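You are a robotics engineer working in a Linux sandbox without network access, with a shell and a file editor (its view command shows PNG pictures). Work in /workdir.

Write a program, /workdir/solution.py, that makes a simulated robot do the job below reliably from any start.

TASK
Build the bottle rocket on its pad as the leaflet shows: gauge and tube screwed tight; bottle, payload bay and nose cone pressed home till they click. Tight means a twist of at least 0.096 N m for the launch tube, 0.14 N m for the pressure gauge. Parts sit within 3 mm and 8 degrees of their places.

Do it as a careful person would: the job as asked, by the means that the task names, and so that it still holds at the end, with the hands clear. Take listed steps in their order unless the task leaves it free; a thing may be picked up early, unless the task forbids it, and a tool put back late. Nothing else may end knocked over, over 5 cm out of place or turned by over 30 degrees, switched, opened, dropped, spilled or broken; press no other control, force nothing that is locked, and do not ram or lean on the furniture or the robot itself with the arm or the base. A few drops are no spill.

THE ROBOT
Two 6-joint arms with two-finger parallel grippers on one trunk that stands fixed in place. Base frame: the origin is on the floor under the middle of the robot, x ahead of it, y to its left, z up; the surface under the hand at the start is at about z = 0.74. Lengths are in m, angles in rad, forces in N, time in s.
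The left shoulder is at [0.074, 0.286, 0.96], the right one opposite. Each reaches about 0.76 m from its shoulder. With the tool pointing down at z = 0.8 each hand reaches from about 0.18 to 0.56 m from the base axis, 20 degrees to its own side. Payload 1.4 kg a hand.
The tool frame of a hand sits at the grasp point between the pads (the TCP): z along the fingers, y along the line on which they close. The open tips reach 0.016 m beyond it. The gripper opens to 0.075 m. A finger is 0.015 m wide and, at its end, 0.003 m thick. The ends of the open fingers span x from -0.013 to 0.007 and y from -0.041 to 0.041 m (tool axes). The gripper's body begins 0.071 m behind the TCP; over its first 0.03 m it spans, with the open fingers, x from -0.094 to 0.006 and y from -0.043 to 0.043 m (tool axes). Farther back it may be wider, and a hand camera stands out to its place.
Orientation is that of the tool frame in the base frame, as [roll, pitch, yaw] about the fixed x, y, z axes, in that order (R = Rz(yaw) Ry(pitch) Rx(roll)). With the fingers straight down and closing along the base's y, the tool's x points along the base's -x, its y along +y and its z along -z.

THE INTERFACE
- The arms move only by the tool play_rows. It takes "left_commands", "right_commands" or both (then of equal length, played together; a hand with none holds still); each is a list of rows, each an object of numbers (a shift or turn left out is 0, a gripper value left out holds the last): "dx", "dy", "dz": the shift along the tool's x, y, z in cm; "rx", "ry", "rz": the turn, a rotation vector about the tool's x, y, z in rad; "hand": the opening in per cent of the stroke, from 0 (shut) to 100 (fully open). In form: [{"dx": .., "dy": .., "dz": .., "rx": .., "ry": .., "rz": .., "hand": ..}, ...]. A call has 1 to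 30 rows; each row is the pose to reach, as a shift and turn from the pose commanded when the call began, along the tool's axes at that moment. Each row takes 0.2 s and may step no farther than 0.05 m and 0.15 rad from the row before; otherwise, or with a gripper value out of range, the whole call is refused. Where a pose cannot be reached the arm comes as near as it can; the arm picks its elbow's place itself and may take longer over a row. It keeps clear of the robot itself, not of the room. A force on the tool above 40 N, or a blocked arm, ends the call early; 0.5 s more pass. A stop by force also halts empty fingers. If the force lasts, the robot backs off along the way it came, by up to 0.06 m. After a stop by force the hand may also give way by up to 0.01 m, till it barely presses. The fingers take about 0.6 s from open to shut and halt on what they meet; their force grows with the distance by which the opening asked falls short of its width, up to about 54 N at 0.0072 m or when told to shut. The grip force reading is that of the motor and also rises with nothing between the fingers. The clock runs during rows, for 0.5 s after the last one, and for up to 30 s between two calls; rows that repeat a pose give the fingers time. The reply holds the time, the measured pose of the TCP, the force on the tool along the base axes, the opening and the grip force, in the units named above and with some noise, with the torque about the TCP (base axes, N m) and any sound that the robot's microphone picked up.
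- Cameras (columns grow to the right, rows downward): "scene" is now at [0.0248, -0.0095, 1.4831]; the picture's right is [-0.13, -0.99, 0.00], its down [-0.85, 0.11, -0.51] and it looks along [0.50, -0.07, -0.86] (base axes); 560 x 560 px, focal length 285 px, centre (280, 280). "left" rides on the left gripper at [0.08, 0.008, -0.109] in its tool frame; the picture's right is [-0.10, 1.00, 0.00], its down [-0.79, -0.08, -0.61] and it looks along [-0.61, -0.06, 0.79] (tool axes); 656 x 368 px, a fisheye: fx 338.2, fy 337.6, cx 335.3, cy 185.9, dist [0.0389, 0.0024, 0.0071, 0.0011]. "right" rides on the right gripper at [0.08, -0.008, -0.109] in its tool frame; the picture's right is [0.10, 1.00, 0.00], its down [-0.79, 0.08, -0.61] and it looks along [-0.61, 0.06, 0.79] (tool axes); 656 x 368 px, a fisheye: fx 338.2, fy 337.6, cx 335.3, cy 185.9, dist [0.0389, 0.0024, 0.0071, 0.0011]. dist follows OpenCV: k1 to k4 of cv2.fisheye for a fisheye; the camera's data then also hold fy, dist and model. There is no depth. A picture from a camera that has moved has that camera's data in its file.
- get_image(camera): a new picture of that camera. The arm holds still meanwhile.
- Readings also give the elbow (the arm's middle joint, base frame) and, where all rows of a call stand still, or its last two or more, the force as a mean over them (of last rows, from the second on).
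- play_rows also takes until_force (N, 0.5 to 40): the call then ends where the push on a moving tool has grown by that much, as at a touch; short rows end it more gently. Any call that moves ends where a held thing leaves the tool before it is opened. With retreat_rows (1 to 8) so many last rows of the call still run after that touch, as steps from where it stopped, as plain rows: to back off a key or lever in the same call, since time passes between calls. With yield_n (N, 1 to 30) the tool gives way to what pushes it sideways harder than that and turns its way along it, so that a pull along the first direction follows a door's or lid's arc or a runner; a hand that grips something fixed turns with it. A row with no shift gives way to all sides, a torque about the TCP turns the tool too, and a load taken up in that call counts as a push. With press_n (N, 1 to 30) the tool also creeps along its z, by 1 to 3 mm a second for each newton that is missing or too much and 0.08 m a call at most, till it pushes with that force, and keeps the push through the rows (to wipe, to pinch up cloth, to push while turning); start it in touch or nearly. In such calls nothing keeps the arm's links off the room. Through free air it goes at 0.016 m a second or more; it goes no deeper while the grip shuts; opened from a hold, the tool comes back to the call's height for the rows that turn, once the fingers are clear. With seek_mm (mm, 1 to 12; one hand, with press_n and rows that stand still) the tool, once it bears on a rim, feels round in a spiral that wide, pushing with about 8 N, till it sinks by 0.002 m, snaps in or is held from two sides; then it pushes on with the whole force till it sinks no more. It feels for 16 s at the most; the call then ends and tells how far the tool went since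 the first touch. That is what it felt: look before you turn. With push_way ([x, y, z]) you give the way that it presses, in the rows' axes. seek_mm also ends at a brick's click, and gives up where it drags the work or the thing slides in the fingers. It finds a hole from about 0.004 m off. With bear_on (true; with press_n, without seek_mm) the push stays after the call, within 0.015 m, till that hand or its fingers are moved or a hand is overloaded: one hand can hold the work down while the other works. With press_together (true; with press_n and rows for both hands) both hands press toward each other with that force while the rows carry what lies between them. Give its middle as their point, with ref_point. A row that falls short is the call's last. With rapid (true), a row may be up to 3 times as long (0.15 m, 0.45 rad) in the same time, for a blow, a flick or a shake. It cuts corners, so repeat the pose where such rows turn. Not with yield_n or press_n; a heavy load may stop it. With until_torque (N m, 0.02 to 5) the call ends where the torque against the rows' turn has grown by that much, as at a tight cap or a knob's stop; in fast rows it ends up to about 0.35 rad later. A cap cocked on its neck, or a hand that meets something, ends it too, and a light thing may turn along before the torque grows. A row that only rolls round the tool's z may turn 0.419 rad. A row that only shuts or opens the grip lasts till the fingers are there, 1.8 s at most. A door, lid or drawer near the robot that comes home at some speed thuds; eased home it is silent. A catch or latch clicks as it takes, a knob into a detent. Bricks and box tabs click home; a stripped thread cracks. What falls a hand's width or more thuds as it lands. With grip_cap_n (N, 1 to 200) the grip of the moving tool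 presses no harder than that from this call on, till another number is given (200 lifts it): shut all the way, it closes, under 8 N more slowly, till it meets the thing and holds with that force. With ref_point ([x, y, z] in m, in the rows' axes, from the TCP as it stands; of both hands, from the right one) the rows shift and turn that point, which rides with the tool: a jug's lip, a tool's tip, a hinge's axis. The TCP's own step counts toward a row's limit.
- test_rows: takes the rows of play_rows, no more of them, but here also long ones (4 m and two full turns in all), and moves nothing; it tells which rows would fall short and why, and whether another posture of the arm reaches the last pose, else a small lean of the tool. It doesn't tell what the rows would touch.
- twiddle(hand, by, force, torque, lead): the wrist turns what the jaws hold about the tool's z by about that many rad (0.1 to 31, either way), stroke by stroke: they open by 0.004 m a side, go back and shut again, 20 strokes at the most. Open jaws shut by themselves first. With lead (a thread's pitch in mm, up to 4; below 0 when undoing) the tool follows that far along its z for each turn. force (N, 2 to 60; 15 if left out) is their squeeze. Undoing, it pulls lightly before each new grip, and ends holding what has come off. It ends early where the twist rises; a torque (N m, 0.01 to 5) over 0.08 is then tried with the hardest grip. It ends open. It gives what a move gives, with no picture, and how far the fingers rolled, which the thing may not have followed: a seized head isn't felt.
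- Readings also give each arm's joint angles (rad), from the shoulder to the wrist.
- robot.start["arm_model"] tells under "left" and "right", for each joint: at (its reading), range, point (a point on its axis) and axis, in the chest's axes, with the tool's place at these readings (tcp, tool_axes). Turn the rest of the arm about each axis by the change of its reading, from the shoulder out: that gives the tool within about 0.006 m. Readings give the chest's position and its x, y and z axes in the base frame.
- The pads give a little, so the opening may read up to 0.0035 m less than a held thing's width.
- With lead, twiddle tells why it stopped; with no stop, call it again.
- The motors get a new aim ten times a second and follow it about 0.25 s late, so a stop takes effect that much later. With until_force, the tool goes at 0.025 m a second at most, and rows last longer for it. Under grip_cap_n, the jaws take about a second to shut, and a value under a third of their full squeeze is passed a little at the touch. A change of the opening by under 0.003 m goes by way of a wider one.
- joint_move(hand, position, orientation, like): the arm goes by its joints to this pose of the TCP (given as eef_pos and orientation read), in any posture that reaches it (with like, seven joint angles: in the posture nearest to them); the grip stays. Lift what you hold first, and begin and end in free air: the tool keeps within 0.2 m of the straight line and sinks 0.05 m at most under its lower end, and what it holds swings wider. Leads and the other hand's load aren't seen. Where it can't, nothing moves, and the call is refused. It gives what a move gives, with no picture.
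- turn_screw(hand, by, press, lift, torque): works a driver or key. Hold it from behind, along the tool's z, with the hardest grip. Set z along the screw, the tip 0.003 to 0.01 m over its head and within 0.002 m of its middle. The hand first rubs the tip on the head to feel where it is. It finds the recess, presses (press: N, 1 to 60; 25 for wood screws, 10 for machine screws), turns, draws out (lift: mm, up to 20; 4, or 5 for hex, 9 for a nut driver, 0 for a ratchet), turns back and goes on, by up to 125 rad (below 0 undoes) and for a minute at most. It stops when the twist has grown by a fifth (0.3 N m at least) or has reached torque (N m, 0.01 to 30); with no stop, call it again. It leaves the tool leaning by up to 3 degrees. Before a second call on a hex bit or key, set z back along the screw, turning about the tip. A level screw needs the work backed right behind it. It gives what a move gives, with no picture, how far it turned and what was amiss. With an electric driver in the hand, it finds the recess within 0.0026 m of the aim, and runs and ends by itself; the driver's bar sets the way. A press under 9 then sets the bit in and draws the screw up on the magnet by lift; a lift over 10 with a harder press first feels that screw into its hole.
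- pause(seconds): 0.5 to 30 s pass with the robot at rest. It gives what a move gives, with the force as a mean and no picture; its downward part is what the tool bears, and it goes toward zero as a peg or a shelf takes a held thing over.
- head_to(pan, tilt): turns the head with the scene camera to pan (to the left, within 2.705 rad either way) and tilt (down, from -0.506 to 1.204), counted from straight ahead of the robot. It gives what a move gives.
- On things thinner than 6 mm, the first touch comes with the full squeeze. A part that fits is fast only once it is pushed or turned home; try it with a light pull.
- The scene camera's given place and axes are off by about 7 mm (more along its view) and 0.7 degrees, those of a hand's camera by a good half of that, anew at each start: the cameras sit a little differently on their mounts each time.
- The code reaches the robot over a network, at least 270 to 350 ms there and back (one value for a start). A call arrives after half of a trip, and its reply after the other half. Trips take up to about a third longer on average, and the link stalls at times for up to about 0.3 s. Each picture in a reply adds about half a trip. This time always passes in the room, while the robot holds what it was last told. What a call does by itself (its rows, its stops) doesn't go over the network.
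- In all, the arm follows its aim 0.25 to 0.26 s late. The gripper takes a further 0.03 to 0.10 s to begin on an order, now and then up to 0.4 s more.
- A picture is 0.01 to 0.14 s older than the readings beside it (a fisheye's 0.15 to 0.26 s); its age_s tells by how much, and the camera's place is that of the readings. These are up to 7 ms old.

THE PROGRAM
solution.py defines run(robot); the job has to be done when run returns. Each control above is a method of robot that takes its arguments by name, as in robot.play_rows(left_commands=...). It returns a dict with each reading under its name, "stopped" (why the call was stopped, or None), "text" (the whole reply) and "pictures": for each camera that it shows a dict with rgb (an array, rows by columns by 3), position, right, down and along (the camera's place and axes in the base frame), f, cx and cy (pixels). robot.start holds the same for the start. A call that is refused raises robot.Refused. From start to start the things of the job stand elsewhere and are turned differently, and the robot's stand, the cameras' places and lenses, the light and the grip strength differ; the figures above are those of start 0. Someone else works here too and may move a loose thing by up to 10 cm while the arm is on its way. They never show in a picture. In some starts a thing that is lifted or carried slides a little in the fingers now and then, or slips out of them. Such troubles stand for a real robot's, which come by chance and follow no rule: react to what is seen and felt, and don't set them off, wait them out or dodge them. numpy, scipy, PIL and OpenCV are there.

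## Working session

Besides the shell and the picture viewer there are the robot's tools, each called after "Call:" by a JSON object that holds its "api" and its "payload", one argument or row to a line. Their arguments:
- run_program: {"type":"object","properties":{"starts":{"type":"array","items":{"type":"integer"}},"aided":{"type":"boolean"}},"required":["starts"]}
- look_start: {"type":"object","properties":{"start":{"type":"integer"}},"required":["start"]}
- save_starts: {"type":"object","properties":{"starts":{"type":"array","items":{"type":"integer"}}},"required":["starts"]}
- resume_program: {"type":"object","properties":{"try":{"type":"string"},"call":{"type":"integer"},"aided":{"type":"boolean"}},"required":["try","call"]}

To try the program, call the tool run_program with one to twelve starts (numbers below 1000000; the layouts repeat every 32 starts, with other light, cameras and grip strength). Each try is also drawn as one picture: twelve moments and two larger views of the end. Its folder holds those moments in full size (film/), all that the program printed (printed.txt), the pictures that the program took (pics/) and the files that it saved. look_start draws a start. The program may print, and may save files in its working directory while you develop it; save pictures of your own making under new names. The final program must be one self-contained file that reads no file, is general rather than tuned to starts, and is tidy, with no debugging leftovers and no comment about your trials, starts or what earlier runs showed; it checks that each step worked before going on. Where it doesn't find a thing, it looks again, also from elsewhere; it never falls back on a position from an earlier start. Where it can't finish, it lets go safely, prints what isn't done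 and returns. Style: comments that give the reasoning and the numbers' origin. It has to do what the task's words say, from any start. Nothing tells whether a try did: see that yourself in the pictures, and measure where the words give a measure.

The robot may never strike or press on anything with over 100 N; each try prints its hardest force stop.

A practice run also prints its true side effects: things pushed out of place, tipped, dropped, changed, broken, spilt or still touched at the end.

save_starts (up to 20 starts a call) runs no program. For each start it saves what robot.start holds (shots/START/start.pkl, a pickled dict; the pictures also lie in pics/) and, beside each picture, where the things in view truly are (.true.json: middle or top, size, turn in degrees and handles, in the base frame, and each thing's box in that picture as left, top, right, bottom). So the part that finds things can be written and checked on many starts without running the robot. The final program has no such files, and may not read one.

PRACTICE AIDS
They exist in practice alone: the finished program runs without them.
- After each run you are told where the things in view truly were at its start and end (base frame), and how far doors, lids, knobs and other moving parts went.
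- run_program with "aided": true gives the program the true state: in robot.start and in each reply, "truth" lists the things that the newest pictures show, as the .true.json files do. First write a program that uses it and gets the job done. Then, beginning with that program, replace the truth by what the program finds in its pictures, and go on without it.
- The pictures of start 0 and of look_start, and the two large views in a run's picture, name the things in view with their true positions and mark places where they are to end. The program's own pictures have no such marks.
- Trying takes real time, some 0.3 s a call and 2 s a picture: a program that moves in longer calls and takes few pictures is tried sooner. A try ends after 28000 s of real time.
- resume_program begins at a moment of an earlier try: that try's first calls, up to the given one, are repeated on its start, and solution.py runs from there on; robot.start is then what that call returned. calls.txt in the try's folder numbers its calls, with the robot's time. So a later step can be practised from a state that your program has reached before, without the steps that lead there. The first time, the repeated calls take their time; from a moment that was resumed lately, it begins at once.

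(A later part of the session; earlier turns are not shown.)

```bash
cd /workdir; ls src; wc -l src/*.py; cat src/j_plan.py
```

```text
a_base.py
b_shape.py
c_parts.py
d_arm_model.py
e_world.py
f_view.py
g_sight.py
h_space.py
i_arm.py
j_plan.py
k_scout.py
l_hands.py
m_job.py
shades.txt
   142 src/a_base.py
   164 src/b_shape.py
   127 src/c_parts.py
    71 src/d_arm_model.py
   189 src/e_world.py
   262 src/f_view.py
   450 src/g_sight.py
   156 src/h_space.py
   122 src/i_arm.py
   384 src/j_plan.py
   147 src/k_scout.py
   321 src/l_hands.py
   383 src/m_job.py
  2918 total


# ---------------------------------------------------------------------------
# Choosing grips, and routes for a thing that one grip can't take all the way
# ---------------------------------------------------------------------------

@dataclass
class Grip:
    pose: np.ndarray    # the tool in the thing's frame
    point: np.ndarray   # the middle between the pads, in the thing's frame
    width: float        # the opening that is read when the thing is held
    opening: float      # the opening with which the fingers pass over it
    back: float         # how far the tool draws back along its z to be clear of it
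    cost: float
    shut: float = 0     # the opening that is asked for in order to hold it


# Where each kind is best held, in mm: the point's x and height, the way that the tool leans
# (degrees), how far toward the fingertips the point lies from the TCP, the least height of the tips
# (they stay over the table and over the rim of what the part sinks into), the part's width there,
# and the lean that suits best.
HOLDS = dict(
    gauge=[(0, 22, 0, 5, 9, 40, 10)],
    tube=[(0, 80, 0, 3, 60, 20, 10)],
    seal=[(0, 4, 0, 12, 0.5, 33, 10), (0, 4, 0, 3, -20, 33, 10)],
    collar=[(0, 40, 0, 3, 20, 48, 15)],
    can=[(0, 52, 45, 4, 30, 61, 20)],
    fin=[(30, 42, 180, 3, 20, 4, 30), (38, 34, 180, 6, 20, 4, -10), (27, 40, 0, 3, 20, 4, -40)],
    bottle=[(0, 115, 0, 3, 80, 52, 30)],
    bay=[(0, 14, 0, 5, 3, 60, 15)],
    ballast=[(0, 13.5, 0, 12.5, 10.3, 43, 10)],
    chute=[(0, 22, 0, 5, 9, 27, 15)],
    nose=[(0, 36, 0, 8, 12, 59, 20)])
# Other places by which a part can be held if it has fallen or is hard to get at: the point's x and
# height, the axes of a tool that would come straight down there, and the width.
ODD_HOLDS = dict(
    gauge=[(0, z, DOWN, width) for z, width in ((17, 40), (25, 40), (6, 23))],
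    tube=[(0, z, DOWN, 20) for z in (25, 47, 75)],
    seal=[(0, z, DOWN, 33) for z in (3, 5)],
    collar=[(0, z, DOWN, 48) for z in (12, 26, 41)],
    can=[(0, z, rot_z(45 * DEG) @ DOWN, 61) for z in (9, 31, 55)],
    fin=[(22, 30, DOWN, 4), (42, 18, DOWN, 4), (27.5, 8, rot_z(TURN / 4) @ DOWN, 55),
         (27.5, 16, rot_z(TURN / 4) @ DOWN, 55), (6, 32, rot_x(TURN / 4), 64)],
    bottle=[(0, z, DOWN, 52) for z in (72, 95, 120)],
    bay=[(0, z, DOWN, width) for z, width in ((6, 60), (19, 60), (29, 52))],
    ballast=[(0, z, DOWN, 43) for z in (4, 9, 14)],
    chute=[(0, z, DOWN, 27) for z in (8, 17, 26)],
    nose=[(0, z, DOWN, 59) for z in (10, 26, 42)])
# Where a fingertip can be put into a part to draw it along: how far on this side of its axis, and how high.
HOLLOWS = dict(seal=(0, 0.005), ballast=(0.003, 0.016), bay=(0.012, 0.029))
# The squeeze in N: gentle for what is hollow or soft, hard for the thin tube that has to be screwed.
SQUEEZE = dict(gauge=20, tube=45, seal=4, collar=10, can=15, fin=20, bottle=12, bay=20, ballast=20,
               chute=10, nose=15)


def tried_grip(kind, pose, point, width, spare, cost):
    """A list with that grip, if the hand then touches the thing with its pads alone."""
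    shape = SHAPES[kind]
    balls = placed(pose, hand_balls(min(width + 3, 1.1 * width) * MM))
    back = np.clip(0.028 - carry(inv(pose), shape.corners)[:, 2].min(), 0.04, 0.085)
    # The pads give by about 1 mm, and the bottle a little itself. The seal is squeezed by 1.9 mm:
    # at 0.44 N a mm that holds it, yet leaves it round enough to pass over the tube.
    read = (width - dict(bottle=3, seal=1.9, fin=0.4, tube=2).get(kind, 0.8)) * MM
    grip = Grip(pose, point, read, min((width + spare) * MM, STROKE), back, cost, read * (kind == 'seal'))
    return [grip] if (shape.distance(balls[:, :3]) - balls[:, 3]).min() > 0 else []


@functools.cache
def good_grips(kind):
    grips = []
    tips = np.array([(x, 0, FINGER[0, 0]) for x in FINGER[0, 1:3]]) * MM
    for (x, z, facing, depth, lowest, width, best), tilt in itertools.product(HOLDS[kind], range(-40, 71, 10)):
        # A shallow grip is taken nearer to the corner of the tips that hangs lowest.
        within = np.array([4 * math.sin(tilt * DEG) * (depth > 10), 0, depth]) * MM
        point = np.array([x, 0, z]) * MM
        pose = frame(point, pointing(facing * DEG, tilt * DEG)) @ frame(-within)
        pose[2, 3] += max(0, lowest * MM - carry(pose, tips)[:, 2].min())
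        cost = min(0.5 * ((tilt - best) / 40) ** 2, 1.5) + 0.6 * (depth > 10)
        grips += tried_grip(kind, pose, point, width, 16, cost)
    return grips


@functools.cache
def odd_grips(kind):
    """Grips from all sides, out to the very tips; a round part holds even a little short of its middle."""
    grips = []
    for (x, z, axes, width), tilt in itertools.product(ODD_HOLDS[kind], range(-175, 181, 5)):
        pads = [(0, 4, 0), (0, 9, 0.3), (0, 12.5, 0.8), (4, 13, 1.2), (-3.5, 13, 1.2)]
        if kind != 'fin' and 30 < tilt < 70:
            pads += [(aside, 15 + 0.08 * width, 3) for aside in (-4, 0)]
        point = np.array([x, 0, z]) * MM
        off_centre = norm(point - SHAPES[kind].centre) / 0.04
        for aside, depth, cost in pads * (tilt % 15 == 0 or 40 < tilt < 60):
            pose = frame(point, axes @ rot_y(tilt * DEG)) @ frame([-aside * MM, 0, -depth * MM])
            grips += tried_grip(kind, pose, point, width, 9, 1.5 + cost + off_centre)
    return grips


def forks():
    """With the bottle on, the fingers can't get round the can. They turn it by forking a fin loosely."""
    return [dataclasses.replace(grip, pose=RAILS[0] @ grip.pose, point=carry(RAILS[0], grip.point),
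                                width=0.0065, shut=0.0065) for grip in good_grips('fin')]


def straddles():
    """Ways to stand the lowest corners of the fingertips on the seal, each 3 mm clear of the tube."""
    corner, top = np.array([FINGER[0, 1], 0, FINGER[0, 0]]) * MM, SHAPES['seal'].high[2] * UP
    return [Grip(frame(top, pointing(0, tilt * DEG)) @ frame(-corner), top, 0.026, 0.026, 0.02, tilt / 60)
            for tilt in range(5, 56, 10)]


def likenesses(kind):
    """The turns about its own axis that make no difference to a thing."""
    return np.arange(0, TURN, dict(fin=TURN, can=TURN / 4).get(kind, SPIN_STEP))


SPIN_STEP = 10 * DEG
LIFT = 0.03         # takes any part out of its holder


@dataclass
class Fit:
    """How a part goes onto its base. Heights are those of its foot over its seat, in m."""
    mouth: float        # where the close fit begins
    clear: float        # where it is above everything
    play: float         # how far off it may be at the mouth and still go in
    rests: float = 0    # where the hand leaves off lowering it
    push: float = 3     # the force, in N, with which it is pressed down there
    shove: float = 4    # the force with which it is helped on if it sticks before that
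    snaps: bool = False
    short: float = 0    # how far short of the middle it is brought to the mouth

    def gate(self):
        """The height at which the part has to be in line."""
        return self.clear if self.clear < self.mouth + 0.01 else self.mouth


SET_DOWN, INTO_RACK = Fit(0.011, 0.004, 0.004, push=1), Fit(0.009, 0.009, 0.0015, push=1)
HOVER = 0.018
COCKED = 6 * DEG    # the task allows 8 degrees


@dataclass
class Station:
    """A pose in which a thing is taken or left, and what that costs with each arm and grip."""
    pose: np.ndarray
    cost: np.ndarray    # by arm and grip
    spin: np.ndarray    # by arm and grip: the best turn of the thing about its own axis
    base: Thing = None  # what it rests on there
    fit: Fit = None
    giver: Arm = None   # for a station in the air: the arm that hands the thing to the other
    turn: float = 0     # how far the base has to be turned first


class Router:
    """Plans how one thing gets from where it is to where it belongs."""

    def __init__(self, world, thing, held_by=None, odd=False):
        """held_by is the grip in which the thing is now. With odd, odd grips may be used to take it."""
        self.world, self.thing, self.in_hand = world, thing, bool(held_by)
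        extra = []
        if held_by:
            extra = [dataclasses.replace(held_by, pose=inv(thing.local), cost=0)]
        elif odd:
            self.grips = odd_grips(thing.kind)
            costs = self.source().cost + [grip.cost for grip in self.grips]
            best = {}       # for each arm and each way of the tool
            for arm, i in zip(*np.unravel_index(np.argsort(costs, None)[:np.isfinite(costs).sum()], costs.shape)):
                best.setdefault((arm, *self.grips[i].pose[:3, 1:3].ravel().round(2)), i)
            extra = [self.grips[i] for i in set(best.values())]
        self.grips = good_grips(thing.kind) + extra
        if thing.kind == 'can' and world.parts['bottle'].built:
            self.grips = forks()

    def costs(self, poses, rise):
        """What it costs each arm to hold the thing at some poses with each grip, to draw back from
        there, and to lift it. The cost grows from 0 as a joint nears its end or the hand an obstacle."""
        grips = self.grips
        tools = poses[..., None, :, :] @ np.array([grip.pose for grip in grips])
        back = tools @ frame([[0, 0, -grip.back] for grip in grips])
        gaps = np.broadcast_to([grip.opening for grip in grips], tools.shape[:-2])
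        costs = np.full((2, *gaps.shape), np.inf)
        for arm, cost in zip(self.world.arms, costs):
            space = Space(self.world, arm, [self.thing], other_arm=False)
            q = arm.solve(np.array([tools, back, shifted(tools, rise * UP)]))
            # Near a straight elbow, a few mm more of reach take a great deal of its range.
            margin = np.minimum(slack(q), 0.5 * (q[..., 2] - 0.45)).min(0)
            able = (margin > 0.02) & (tools[..., 2, 2] < 0.5)
            if able.any():
                q = q[:, able]
                room = np.min([space.clearance(k, gaps[able], grazing=True) for k in q], 0)
                cost[able] = (np.where(room > 0.001, (np.maximum(0.012 - room, 0) / 0.007) ** 2, np.inf)
                              + (np.maximum(0.3 - margin[able], 0) / 0.2) ** 2
                              + 0.3 * (q[0, :, 4] - TURN / 4) ** 2 + 0.08 * q[0, :, 5] ** 2)
        # After a setback the costs are shaken up, so that the same thing is not tried over and over.
        setbacks = self.world.setbacks
        return costs + max(setbacks - 1, 0) * np.random.default_rng(setbacks).random(costs.shape)

    def station(self, pose, base=None, fit=SET_DOWN, spins=None, to_turn=False):
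        """With to_turn, the hand should be able to go on clockwise from there."""
        spins = likenesses(self.thing.kind) if spins is None else spins
        costs = self.costs(spun(pose, spins), max(LIFT, fit.clear + HOVER))
        if to_turn:
            easy = costs < costs.min((0, 1, 2)) + 3
            run = np.cumprod([np.roll(easy, k, 1) for k in range(1, 16)], 0).sum(0) * SPIN_STEP
            costs += 1.5 / (run + 0.3)
        return Station(pose, costs.min(1), spins[costs.argmin(1)], base, fit)

    def source(self):
        pose = self.thing.pose()
        if self.in_hand:
            cost = np.full((2, len(self.grips)), np.inf)
            cost[self.world.arms.index(self.thing.parent), -1] = 0
            return Station(pose, cost, cost)
        return self.station(pose)

    def spots(self):
        """Some free places on the table, well within the area in which things have stood."""
        world, thing = self.world, self.thing
        hull = ConvexHull(np.array(world.footprint)).equations
        points = grid(np.subtract(*AREA), (np.array(AREA[1]) / 0.01).astype(int), 0.02).reshape(-1, 2)
        points = points[(points @ hull[:, :2].T + hull[:, 2]).max(1) < 0]
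        points = np.c_[points, np.full(len(points), TABLE)]
        solids = Space(world, world.arms[0], [thing]).solids
        room = np.min([shape.distance(carry(T, points + z * UP)) - berth
                       for T, shape, berth in solids for z in (0.01, 0.06)], 0)
        spots = []
        for i in np.argsort(-np.minimum(room, 0.09) + 0.02 * points[:, 0]):
            if room[i] > thing.shape.high[0] + 0.02 and all(norm(points[i] - p) > 0.055 for p in spots):
                spots.append(points[i])
        return spots[:24]

    def relays(self):
        """Ever more places where the thing might be set down for a new grip."""
        world, kind = self.world, self.thing.kind
        yield []
        if kind == 'fin':
            rack = world.parts['rack']
            taken = [fin.place() for fin in world.fins if fin.known() and fin.parent not in world.arms]
            yield [self.station(T, rack, INTO_RACK) for T in rack.pose() @ np.array(RACK_SLOTS)
                   if all(norm(T[:3, 3] - p) > 0.02 for p in taken)]
        spots, step = self.spots(), dict(fin=45, can=30).get(kind, 360)
        spins = likenesses(kind)[::1 if step < 360 else 2]
        yield [self.station(frame(p, rot_z(yaw * DEG)), spins=spins)
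               for p in spots for yaw in range(0, 90 if kind == 'can' else 360, step)]
        arms = np.arange(2)[:, None] + np.zeros(len(self.grips))
        yield [Station(None, np.where(arms == i, HANDOVER_COST, np.inf), arms * 0, giver=arm)
               for i, arm in enumerate(world.arms)]

    def route(self, goals):
        """The first leg of the cheapest route to one of some stations."""
        stations = [self.source(), *goals]
        for more in self.relays():
            stations += more
            leg = self.first_leg(stations, len(goals))
            if leg.cost < 2 * LEG_COST + 1.5:
                return leg
        while leg.end and leg.end.giver:
            leg.meeting = self.meeting(leg.arm, leg.grip, leg.then)
            if leg.meeting:
                break
            leg.end.cost[self.world.arms.index(leg.arm), [grip is leg.grip for grip in self.grips]] = np.inf
            leg = self.first_leg(stations, len(goals))
        return leg

    def first_leg(self, stations, goals):
        """Of the cheapest route from the first station to one of the next so many."""
        price = np.array([grip.cost / 2 for grip in self.grips])
        only_good = np.where(np.arange(len(price)) < len(good_grips(self.thing.kind)), 0, np.inf)
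        arrive = np.float32([station.cost + price for station in stations])
        leave = np.float32([np.where(self.world.arms[0] is s.giver, [[np.inf], [0]], [[0], [np.inf]]) + price
                            if s.giver else s.cost + price for s in stations])
        leave[1:] += only_good
        legs = np.array([(arrive + cost).min((1, 2)) for cost in leave]) + LEG_COST
        legs[1:1 + goals] = np.inf
        total, before = dijkstra(np.where(legs < np.inf, legs, 0), indices=0, return_predecessors=True)
        stops = [1 + total[1:1 + goals].argmin()]
        if total[stops[0]] == np.inf:
            return Leg(np.inf)
        while before[stops[0]]:
            stops.insert(0, before[stops[0]])
        at = np.unravel_index((leave[0] + arrive[stops[0]]).argmin(), leave[0].shape)
        end, then, goal = (stations[stop] for stop in (stops[0], stops[:2][-1], stops[-1]))
        return Leg(total[stops[-1]], self.world.arms[at[0]], self.grips[at[1]], stations[0].spin[at],
                   end, end.spin[at], then, goal)

    def meeting(self, giver, held_by, then):
        """How an arm can hand the thing to the other, for the way on to a station: the pose of the
        giver's tool, and the taker's grip with its turn about the thing's axis. None if it can't."""
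        taker = self.world.arms[self.world.arms[0] is giver]
        theirs = placed(held_by.pose, hand_balls(np.array([held_by.width, held_by.opening])))
        theirs = np.vstack([*theirs, theirs[1] - [*held_by.pose[:3, 2] * 0.02, 0]])
        takes = []
        for grip, onward in zip(good_grips(self.thing.kind), then.cost[self.world.arms.index(taker)]):
            for spin in likenesses(self.thing.kind)[::3 if self.thing.kind != 'can' else 1] if onward < np.inf else ():
                pose = spun(np.eye(4), spin) @ grip.pose
                own = np.vstack([placed(pose @ frame([0, 0, -back]), hand_balls(gap))
                                 for back, gap in ((0, grip.width), (0, grip.opening), (0.02, grip.opening))])
                room = room_between(own, theirs)
                if room > 0.002:
                    takes.append((grip, spin, inv(held_by.pose) @ pose,
                                  grip.cost + onward + (max(0.012 - room, 0) / 0.007) ** 2))
        if not takes:
            return None
        tools = np.array([frame(place, pointing(-giver.side * yaw * DEG, tilt * DEG) @ rot_z(roll * DEG))
                          for place in MEETING_PLACES for yaw in (20, 45, 70, 95) for tilt in (15, 40, 65, 90)
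                          for roll in range(-120, 121, 30)])
        q = giver.solve(tools)
        tools, q = tools[slack(q) > 0.15], q[slack(q) > 0.15]
        meets = tools[:, None] @ np.array([take[2] for take in takes])
        r = taker.solve(np.array([meets, meets @ frame([0, 0, -0.08])]))
        margin = np.minimum(slack(r).min(0), slack(q)[:, None])
        costs = (np.where(margin > 0.1, (np.maximum(0.5 - margin, 0) / 0.3) ** 2, np.inf)
                 + [take[3] for take in takes] + 5 * tools[:, None, 2, 3])
        spaces = [Space(self.world, arm, [self.thing], other_arm=False) for arm in (giver, taker)]
        for i, j in zip(*np.unravel_index(np.argsort(costs, None)[:min(np.isfinite(costs).sum(), 300)], costs.shape)):
            links = link_balls(giver.chain(q[i])[0]), link_balls(taker.chain(r[0, i, j])[0])
            hands = placed(tools[i], BODY_BALLS), placed(meets[i, j], BODY_BALLS)
            if min(spaces[0].clearance(q[i:i + 1], STROKE).min(), spaces[1].clearance(r[:, i, j], STROKE).min(),
                   room_between(np.vstack([links[0], hands[0]]), links[1]),
                   room_between(links[0], hands[1])) > 0.02:
                return tools[i], *takes[j][:2]
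        return None

    def hook(self):
        """How best to put the shut fingertips into a low, hollow part and draw it toward a shoulder:
        the arm, the tool's pose in the thing's frame, and the pull. None if there is no way."""
        world, thing, options = self.world, self.thing, []
        yaw, tilt, roll = np.array(list(itertools.product(
            range(-20, 21, 10), range(38, 72, 3), range(-90, 91, 10)))).T * DEG
        for arm in world.arms:
            bearing = heading(thing.place() - shoulder(arm.side))
            pull, (near, height) = -0.06 * level(bearing), HOLLOWS[thing.kind]
            tools = frame(thing.place() + near * unit(pull) + height * UP,
                          pointing(bearing + yaw, tilt) @ rot_z(roll)) @ frame([0, 0, -FINGER[0, 0] * MM])
            q = arm.solve(np.array([shifted(tools, move) for move in (0 * UP, 0.02 * UP, pull / 2, pull)]))
            able = np.flatnonzero(slack(q).min(0) > 0.1)
            if len(able) and all(world.free(thing, shifted(thing.pose(), k * pull)) for k in (0.6, 1.2)):
                space = Space(world, arm, [thing], other_arm=False)
                room = np.min([space.clearance(k[able], 0.0, grazing=True) for k in q], 0)
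                costs = (np.maximum(0.4 - slack(q).min(0)[able], 0) / 0.2) ** 2 + (np.maximum(0.012 - room, 0) / 0.007) ** 2
                options += [(cost + tilt[i], arm, inv(thing.pose()) @ tools[i], pull)
                            for i, cost in zip(able[room > 0.001], costs[room > 0.001])]
        return min(options, key=first)[1:] if options else None

    def swing(self, angle):
        """How best to take hold of the thing to turn it about its axis: the arm, the grip, the turn
        of the thing at which to begin, and how much of angle is done in one stroke."""
        thing, step = self.thing, math.copysign(SPIN_STEP, angle)
        around = np.arange(0, TURN, SPIN_STEP)
        costs = self.costs(spun(thing.pose(), around), 0)
        starts = np.rint(likenesses(thing.kind) / SPIN_STEP).astype(int)
        count = min(math.ceil(angle / step), 18)
        ahead = costs[:, (starts + np.arange(count + 1)[:, None] * int(np.sign(angle))) % len(around)]
        # What rides on the thing turns with the hand, so it need only be missed at the start.
        riders = self.world.group(thing)[1:]
        for (i, start), (j, grip) in itertools.product(enumerate(starts), enumerate(self.grips * bool(riders))):
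            balls = placed(spun(thing.pose(), around[start]) @ grip.pose, hand_balls(grip.opening))
            room = min((r.shape.distance(carry(inv(r.pose()), balls[:, :3])) - balls[:, 3]).min() for r in riders)
            ahead[:, :, i, j] += np.inf if room < 0.001 else (max(0.008 - room, 0) / 0.005) ** 2
        done = np.minimum(np.arange(1, count + 1) * SPIN_STEP, abs(angle))
        worst = np.maximum.accumulate(ahead, 1)[:, 1:]
        total = worst + [grip.cost for grip in self.grips] + (1.5 * min(abs(angle), 3) / done)[:, None, None]
        a, n, i, j = np.unravel_index(total.argmin(), total.shape)
        if total[a, n, i, j] == np.inf:
            raise Trouble(f'no way to turn the {thing.kind}')
        return self.world.arms[a], self.grips[j], around[starts[i]], math.copysign(done[n], angle)


@dataclass
class Leg:
    cost: float             # of the whole route
    arm: Arm = None
    grip: Grip = None
    taken_at: float = 0     # the turn about the thing's own axis with which the grip is taken
    end: Station = None
    left_at: float = 0      # the same where it is left
    then: Station = None    # the station after that
    goal: Station = None
    meeting: tuple = None   # if the leg ends in the air: see Router.meeting()


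LEG_COST, HANDOVER_COST = 2.5, 1.5
MEETING_PLACES = [(x, y, z) for x in (0.33, 0.42) for y in (-0.1, 0.1) for z in (0.93, 1.06)]
```

```bash
cd /workdir; cat src/l_hands.py
```

```text
# ---------------------------------------------------------------------------
# Taking, lowering, turning and letting go
# ---------------------------------------------------------------------------

@dataclass
class Seat:
    """The place that a thing is to take: at local on a base, or in the room if there is none."""
    thing: Thing
    base: Thing
    local: np.ndarray
    fit: Fit
    aside: np.ndarray = 0       # where it is being tried, counted from where it seems to be

    def pose(self):
        return self.base.pose() @ self.local if self.base else self.local

    def there(self):
        """The thing's pose, counted from the seat."""
        return inv(self.pose()) @ self.thing.pose()

    def height(self):
        return self.there()[2, 3]

    def tool(self, height):
        """Where the tool is when the thing that it holds is so high over the seat."""
        T = shifted(self.pose() @ frame(height * UP), self.aside) @ inv(self.thing.local)
        along_pads = unit(np.cross(T[:3, 1], UP))
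        inward = level(heading(shoulder(self.thing.parent.side) - T[:3, 3]))
        return shifted(T, self.fit.short * along_pads * (along_pads @ inward))

    def haunts(self):
        """Poses on the base in which a thing that is missed may turn up: home, or caught on the mouth."""
        poses = [shifted(self.local, height * UP) for height in (0, self.fit.mouth) if self.base]
        if self.base and self.thing.kind == 'seal':     # canted, it hangs on the tube's top or wedges lower down
            poses += [self.local @ frame((self.fit.mouth - 0.004) * UP, rot(22 * DEG * level(a * DEG)))
                      @ frame(-self.thing.shape.centre) for a in range(0, 360, 45)]
            poses += [shifted(self.local, height * UP) for height in np.arange(0.016, 0.07, 0.012)]
        return poses

    def guesses(self):
        """Offsets at which to try the thing: a sunflower spiral, whose points lie evenly a play apart."""
        return [0.75 * self.fit.play * math.sqrt(k) * level(2.4 * k) for k in range(12)]


class Hands(Scout):
    def __init__(self, robot):
        super().__init__(robot)
        self.grip = None    # the grip that was taken last
        for thing in self.parts['tube'], *self.world.fins:
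            thing.seat = Seat(thing, thing.parent, thing.local, INTO_RACK)

    def held(self):
        return next((thing for thing in self.world.things if thing.parent in self.arms), None)

    @staticmethod
    def holds(arm, grip):
        """Whether the fingers have stopped where the thing's width should stop them."""
        return abs(arm.gap - grip.width) < min(0.003, 0.6 * grip.width)

    def take(self, thing, arm, grip, spin):
        """Close the hand on a thing. It is looked at on the way, as it may have been moved."""
        planned = thing.pose()

        def aim(back, up=0):
            return shifted(spun(thing.pose(), spin) @ grip.pose @ frame([0, 0, -back]), up * UP)

        # Fingers that stand on the table can't be steered, so the hand is brought in line above it.
        balls = placed(aim(0), hand_balls(grip.opening))
        over = max(self.world.ground(thing.place()) + 0.0045 - (balls[:, 2] - balls[:, 3]).min(), 0)
        # A pale part hardly shows against the wall. So it takes proof of absence to doubt a part that is
        # in a holder, and ever more to doubt a loose one again.
        needed = UNSEEN if thing.parent else 0.2 - 0.1 * min(self.world.setbacks, 3)
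        arm.opening = grip.opening
        self.travel(arm, aim(grip.back))
        for back in (grip.back, 0):
            self.look(arm, thing)
            if thing.parent not in self.arms and self.world.scores.get(thing, 1) < needed:
                self.doubt(thing)
                raise Trouble(f'the {thing.kind} is not where it was')
            if norm(offset(planned, thing.pose()) / six(15, 15, 15, 20, 20, 20)) > 1:
                raise Trouble(f'the {thing.kind} has moved')
            if back:
                arm.settle(aim(back), 0.002, 0.004, 2)
                arm.line(aim(0.012, over))
                arm.trim(aim(0.012, over))
            arm.settle(aim(0, over), pace=0.004)
        if over > 0.003:
            arm.press(aim(0), thing.place(), 2.5)      # the table sets the height better than the joints can
        elif over > 0.001:
            arm.line(aim(0, -over / 2), 0.004)
        self.shut(thing, arm, grip, spin)

    def take_in_place(self, seat, angle):
        """Take hold of a part where it sits. Returns the arm, and how much of angle it can turn it by."""
        arm, grip, spin, part = Router(self.world, seat.thing).swing(angle)
        self.take(seat.thing, arm, grip, spin)
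        seat.local, seat.aside = spun(seat.local, heading(seat.there()[:3, 0])), 0
        return arm, part

    def doubt(self, thing):
        """Have a thing sought anew, unless it is in a hand or part of the rocket."""
        if thing.known() and thing.parent not in self.arms and not thing.built:
            thing.missed_at += [thing.middle()] * (thing.parent is None)
            self.world.lose(thing)

    def shut(self, thing, arm, grip, spin):
        arm.grip(grip.shut, SQUEEZE[thing.kind])
        note(f'gap {arm.gap * 1e3:.1f}') #DEV
        thing.touched, arm.heard = True, ''
        if not self.holds(arm, grip):
            self.release(arm, grip)
            self.doubt(thing)
            raise Trouble(f'the {thing.kind} is not well between the fingers')
        # The pads centre the thing between them and square it to their faces.
        seen, meant = inv(arm.tool) @ spun(thing.pose(), spin), inv(grip.pose)
        point = carry(meant, grip.point)
        local = shifted(swung(meant, point, rot_y(offset(meant, seen)[4])),
                        (carry(seen, grip.point) - point) * [1, 0, 1])
        for rider in self.world.things:
            if rider.parent is thing:
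                rider.local = frame(R=rot_z(-spin)) @ rider.local
        thing.put(arm, local, six(1, 0.4, 1, 0.7, 2, 0.7), point)
        self.grip = grip

    @staticmethod
    def release(arm, grip):
        arm.grip(grip.opening)
        arm.line(arm.tool @ frame([0, 0, -grip.back]), 0.012)

    def rake(self, thing):
        """Draw a part nearer with the fingertips, which reach farther out than they can grip."""
        upright = thing.parent is None and lean(thing.pose()) < COCKED
        hook = upright and thing.kind in HOLLOWS and Router(self.world, thing).hook()
        if not hook:
            self.doubt(thing)
            raise Trouble(f'no way to bring the {thing.kind} to its place')
        arm, tool, pull = hook
        note(f'=== rake {thing.kind}') #DEV
        arm.opening = 0
        self.travel(arm, shifted(thing.pose() @ tool, 0.02 * UP))
        for height in (0.02, 0.01):
            self.look(arm, thing)
            arm.settle(shifted(thing.pose() @ tool, height * UP))
        # Sent 5 mm too low, the tips bear on the part with some 2 N.
        start = shifted(thing.pose() @ tool, -0.005 * UP)
        arm.line(start, 0.004)
        arm.follow(arm.reach([shifted(start, k * pull) for k in np.linspace(0, 1, 8)]), 0.006)
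        arm.line(shifted(arm.tool, 0.04 * UP))
        self.world.lose(thing)

    def hand_over(self, thing, tool, grip, spin):
        """Hold a thing out at a pose of the tool, and take it from there with the other hand."""
        giver, held_by = thing.parent, self.grip
        self.travel(giver, tool)
        self.watch(thing)
        self.take(thing, self.other(giver), grip, spin)
        self.release(giver, held_by)
        self.park(giver)
        self.watch(thing)

    def watch(self, thing, base=None):
        """Look at a held thing, and at its base. It may have slid up or down the pads, or tipped."""
        arm, grip, before = thing.parent, self.grip, thing.local
        gone = not self.holds(arm, grip)
        if not gone:
            up = arm.tool[2, :3]
            thing.blur(six(0.2, 0.1, 0.6, 0.1, 0.7, 0.1), carry(thing.local, grip.point),
                       rot_y(math.atan2(up[0], up[2])))
            self.look_closely(thing, *[base] * bool(base))
            # The fingers don't close on the seal's going, so only the pictures tell of that.
            slid = norm(carry(grip.pose @ thing.local, grip.point) - grip.point)
            gone = thing.kind == 'seal' and (self.world.scores.get(thing, 1) < 0.13 or slid > 0.01)
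        if gone:
            self.world.lose(thing)
            self.release(arm, grip)
            raise Trouble(f'the {thing.kind} is no longer between the fingers')
        if base and self.world.scores.get(base, 1) < UNSEEN:
            if self.world.scores.get(self.parts['pad'], 1) < SEEN:
                self.doubt(self.parts['pad'])
            raise Trouble(f'the {base.kind} is not where it was')
        if base and base.built and lean(base.local) > COCKED:
            raise Trouble(f'the {base.kind} has been cocked')
        if base and (self.world.scores.get(thing, 1) < 0.1 or norm(offset(before, thing.local)[3:]) > 10 * DEG):
            raise Trouble(f'the {thing.kind} does not sit in the hand as it did')

    def lift(self, thing, height=LIFT):
        """Lift a held thing; if it is still on its seat, then until it is clear of that."""
        arm, seat = thing.parent, thing.seat
        if seat and norm(seat.there()[:2, 3]) < 0.025:
            height = max(height, seat.fit.clear + HOVER - seat.height())
            self.world.jostle()
        arm.line(shifted(arm.tool, (height + 2 * SAG) * UP), 0.01)
        self.watch(thing)

    def lower(self, seat):
        """Bring a held thing over its seat and down into it. Where it meets a rim, it is lifted
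        off and tried a little to one side: the joints stick too much for it to be rubbed in."""
        thing, fit, arm = seat.thing, seat.fit, seat.thing.parent
        arm.heard = ''
        self.travel(arm, seat.tool(fit.clear + HOVER))
        self.watch(thing, seat.base)
        thing.seat = seat
        start = fit.gate() + 0.0115
        for height in np.linspace(fit.clear + 0.014, start, 2 + int((fit.clear - fit.gate()) / 0.02)):
            arm.line(seat.tool(height))
            arm.trim(seat.tool(height), 0.7)
        if seat.base:
            down = (fit.rests - seat.height()) * UP
            self.lend_an_eye(arm, thing, [down, down - self.grip.back * arm.tool[:3, 2], 0.02 * UP])
        for seat.aside in seat.guesses():
            sunk = self.sink(seat, start) and self.press_down(seat)
            if seat.base and seat.base.built:
                seat.base.blur(six(0.7, 0.7, 0.2, 0.3, 0.3, 4))     # rubbing may have dragged it round
            if sunk or not seat.base or self.has_clicked(seat):
                return
            # On turning back, the joints' friction swallows 8 to 14 mm of the command.
            arm.line(seat.tool(start + 0.015), 0.01)
            arm.line(seat.tool(start))
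            # Meeting the rim may have pushed it askew.
            thing.blur(six(1, 0.1, 1.5, 0.3, 4, 0.3), carry(thing.local, self.grip.point))
        raise Trouble(f'the {thing.kind} does not go in')

    def sink(self, seat, asked):
        """Lower a thing from the height to which it has been sent, for as long as it follows, and steer
        its foot to the seat's axis on the way. Returns whether it has got past the mouth.

        The steps are even, since each change of pace shifts the sticking joints by up to 2 mm."""
        thing, fit, arm = seat.thing, seat.fit, seat.thing.parent
        behind, soft = 0, thing.kind == 'seal'
        note(f'aligned {thing.kind} aside', seat.aside * 1e3) #DEV
        for i in itertools.count():
            if i in (0, 2) and seat.base:
                self.watch(thing, seat.base)
            before = seat.height()
            if before < fit.rests + 0.001:
                break
            step = 0.008 if before < fit.mouth - 0.004 else np.clip(2 * fit.play, 0.0018, 0.004)
            step = min(step, before - fit.rests + 0.001)
            asked -= step
            arm.line(seat.tool(asked), 0.006)
            height = seat.height()
            aim = seat.tool(height)
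            note(f'  to {asked * 1e3:.1f} h {height * 1e3:.1f} off', (thing.place() - (aim @ thing.local)[:3, 3])[:2] * 1e3, offset(aim, arm.tool)[3:] / DEG, 'F', arm.force, arm.heard) #DEV
            if (seat.base and fit.mouth - 0.015 < height < fit.gate() + 0.002
                    and norm(carry(aim, thing.local[:3, 3]) - thing.place()) > 0.0045):
                return soft     # it is sliding down the outside; the seal is rolling, and best let go
            # In free air, too, the hand sticks now and then for up to 7 mm of the command. So falling
            # behind counts only at heights where there is something to meet.
            may_meet = not soft and (height < fit.mouth + 0.003 or abs(height - fit.gate()) < 0.003)
            behind = max(behind + step - (before - height), 0) * may_meet
            if before - height < 0.4 * step and (behind > 0.006 or height - asked > 0.014):
                break
            if behind < 0.0035 and before > fit.mouth - 0.001:
                # Each step lands some 0.5 mm astray, so ever less is made of a single miss.
                arm.trim(aim, max(0.8 - 0.15 * i, 0.35) * np.array([1, 1, 0, 0.5, 0.5, 0.5]), thing.place())
        return seat.height() < max(fit.mouth - 0.003, fit.rests + 0.003)

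    def press_down(self, seat):
        """Press a thing on for as long as it gives. Returns whether it has gone all the way."""
        thing, fit, arm = seat.thing, seat.fit, seat.thing.parent
        for _ in range(10):
            before = seat.height()
            force = fit.push if before < fit.rests + 0.002 else fit.shove
            if force:
                arm.press(seat.tool(before), thing.place(), force)
                note(f'  press h {seat.height() * 1e3:.1f} off', offset(seat.tool(seat.height()), arm.tool) / six(*[1] * 6), 'F', arm.force, arm.heard) #DEV
            if seat.height() > before - 0.0015:
                break
        return self.click_home(seat) if fit.snaps else not fit.shove or seat.height() < fit.rests + 0.004

    @staticmethod
    def has_clicked(seat):
        """Whether the part that is held over a seat has been heard to snap into it."""
        return seat and seat.fit.snaps and 'snap' in seat.thing.parent.heard

    def click_home(self, seat):
        """Press a part ever harder until it has clicked and is down. Returns whether it is.

        A pull would tell nothing: the rocket stands loose on its tube and would come along."""
        thing, arm = seat.thing, seat.thing.parent
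        for force in (11, 16, 22):
            if seat.height() > 0.012 or self.has_clicked(seat) and seat.height() < 0.0015:
                break
            arm.press(seat.tool(seat.height()), thing.place(), force)
            note(f'  click {force} h {seat.height() * 1e3:.1f} F', arm.force, arm.heard) #DEV
        return seat.height() < (0.006 if self.has_clicked(seat) else 0.002)

    def let_go(self, seat):
        """Open the hand, draw it back, and see where the thing has come to rest."""
        arm = seat.thing.parent
        arm.ease()
        self.leave(seat)
        self.draw_back(arm, seat.thing)

    def draw_back(self, arm, thing):
        arm.line(arm.tool @ frame([0, 0, -self.grip.back]), 0.012)
        self.look_closely(thing)

    def leave(self, seat):
        """Open the hand. The thing is taken to stay upright over its seat, turned as it was held."""
        there = seat.there()
        seat.thing.parent.grip(self.grip.opening)
        if seat.base:
            shift, sigma = np.clip(there[2, 3], 0, 0.006) / 2 * UP, six(0.8, 0.8, 4, 1.5, 1.5, 1.5)
        else:
            shift, sigma = seat.local[:3, :3] @ there[:3, 3] * [1, 1, 0], six(2, 2, 0.1, 0, 0, 2)
        seat.thing.put(seat.base, spun(shifted(seat.local, shift), heading(there[:3, 0])), sigma)

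    @staticmethod
    def arc(arm, start, axis, angle, sink=0.0):
        """The joint readings that swing the tool from start about the z of axis, sinking on the way."""
        shares = np.linspace(0, 1, int(abs(angle) / 0.05) + 2)[1:]
        return arm.reach([shifted(swung(start, axis[:3, 3], rot(axis[:3, 2] * angle * k)), -sink * k * UP)
                          for k in shares])

    @staticmethod
    def turned(start, end, about):
        """The turn about the upright from one pose to another; it is taken to be near about."""
        return wrap(heading((end @ inv(start))[:3, 0]) - about) + about
```

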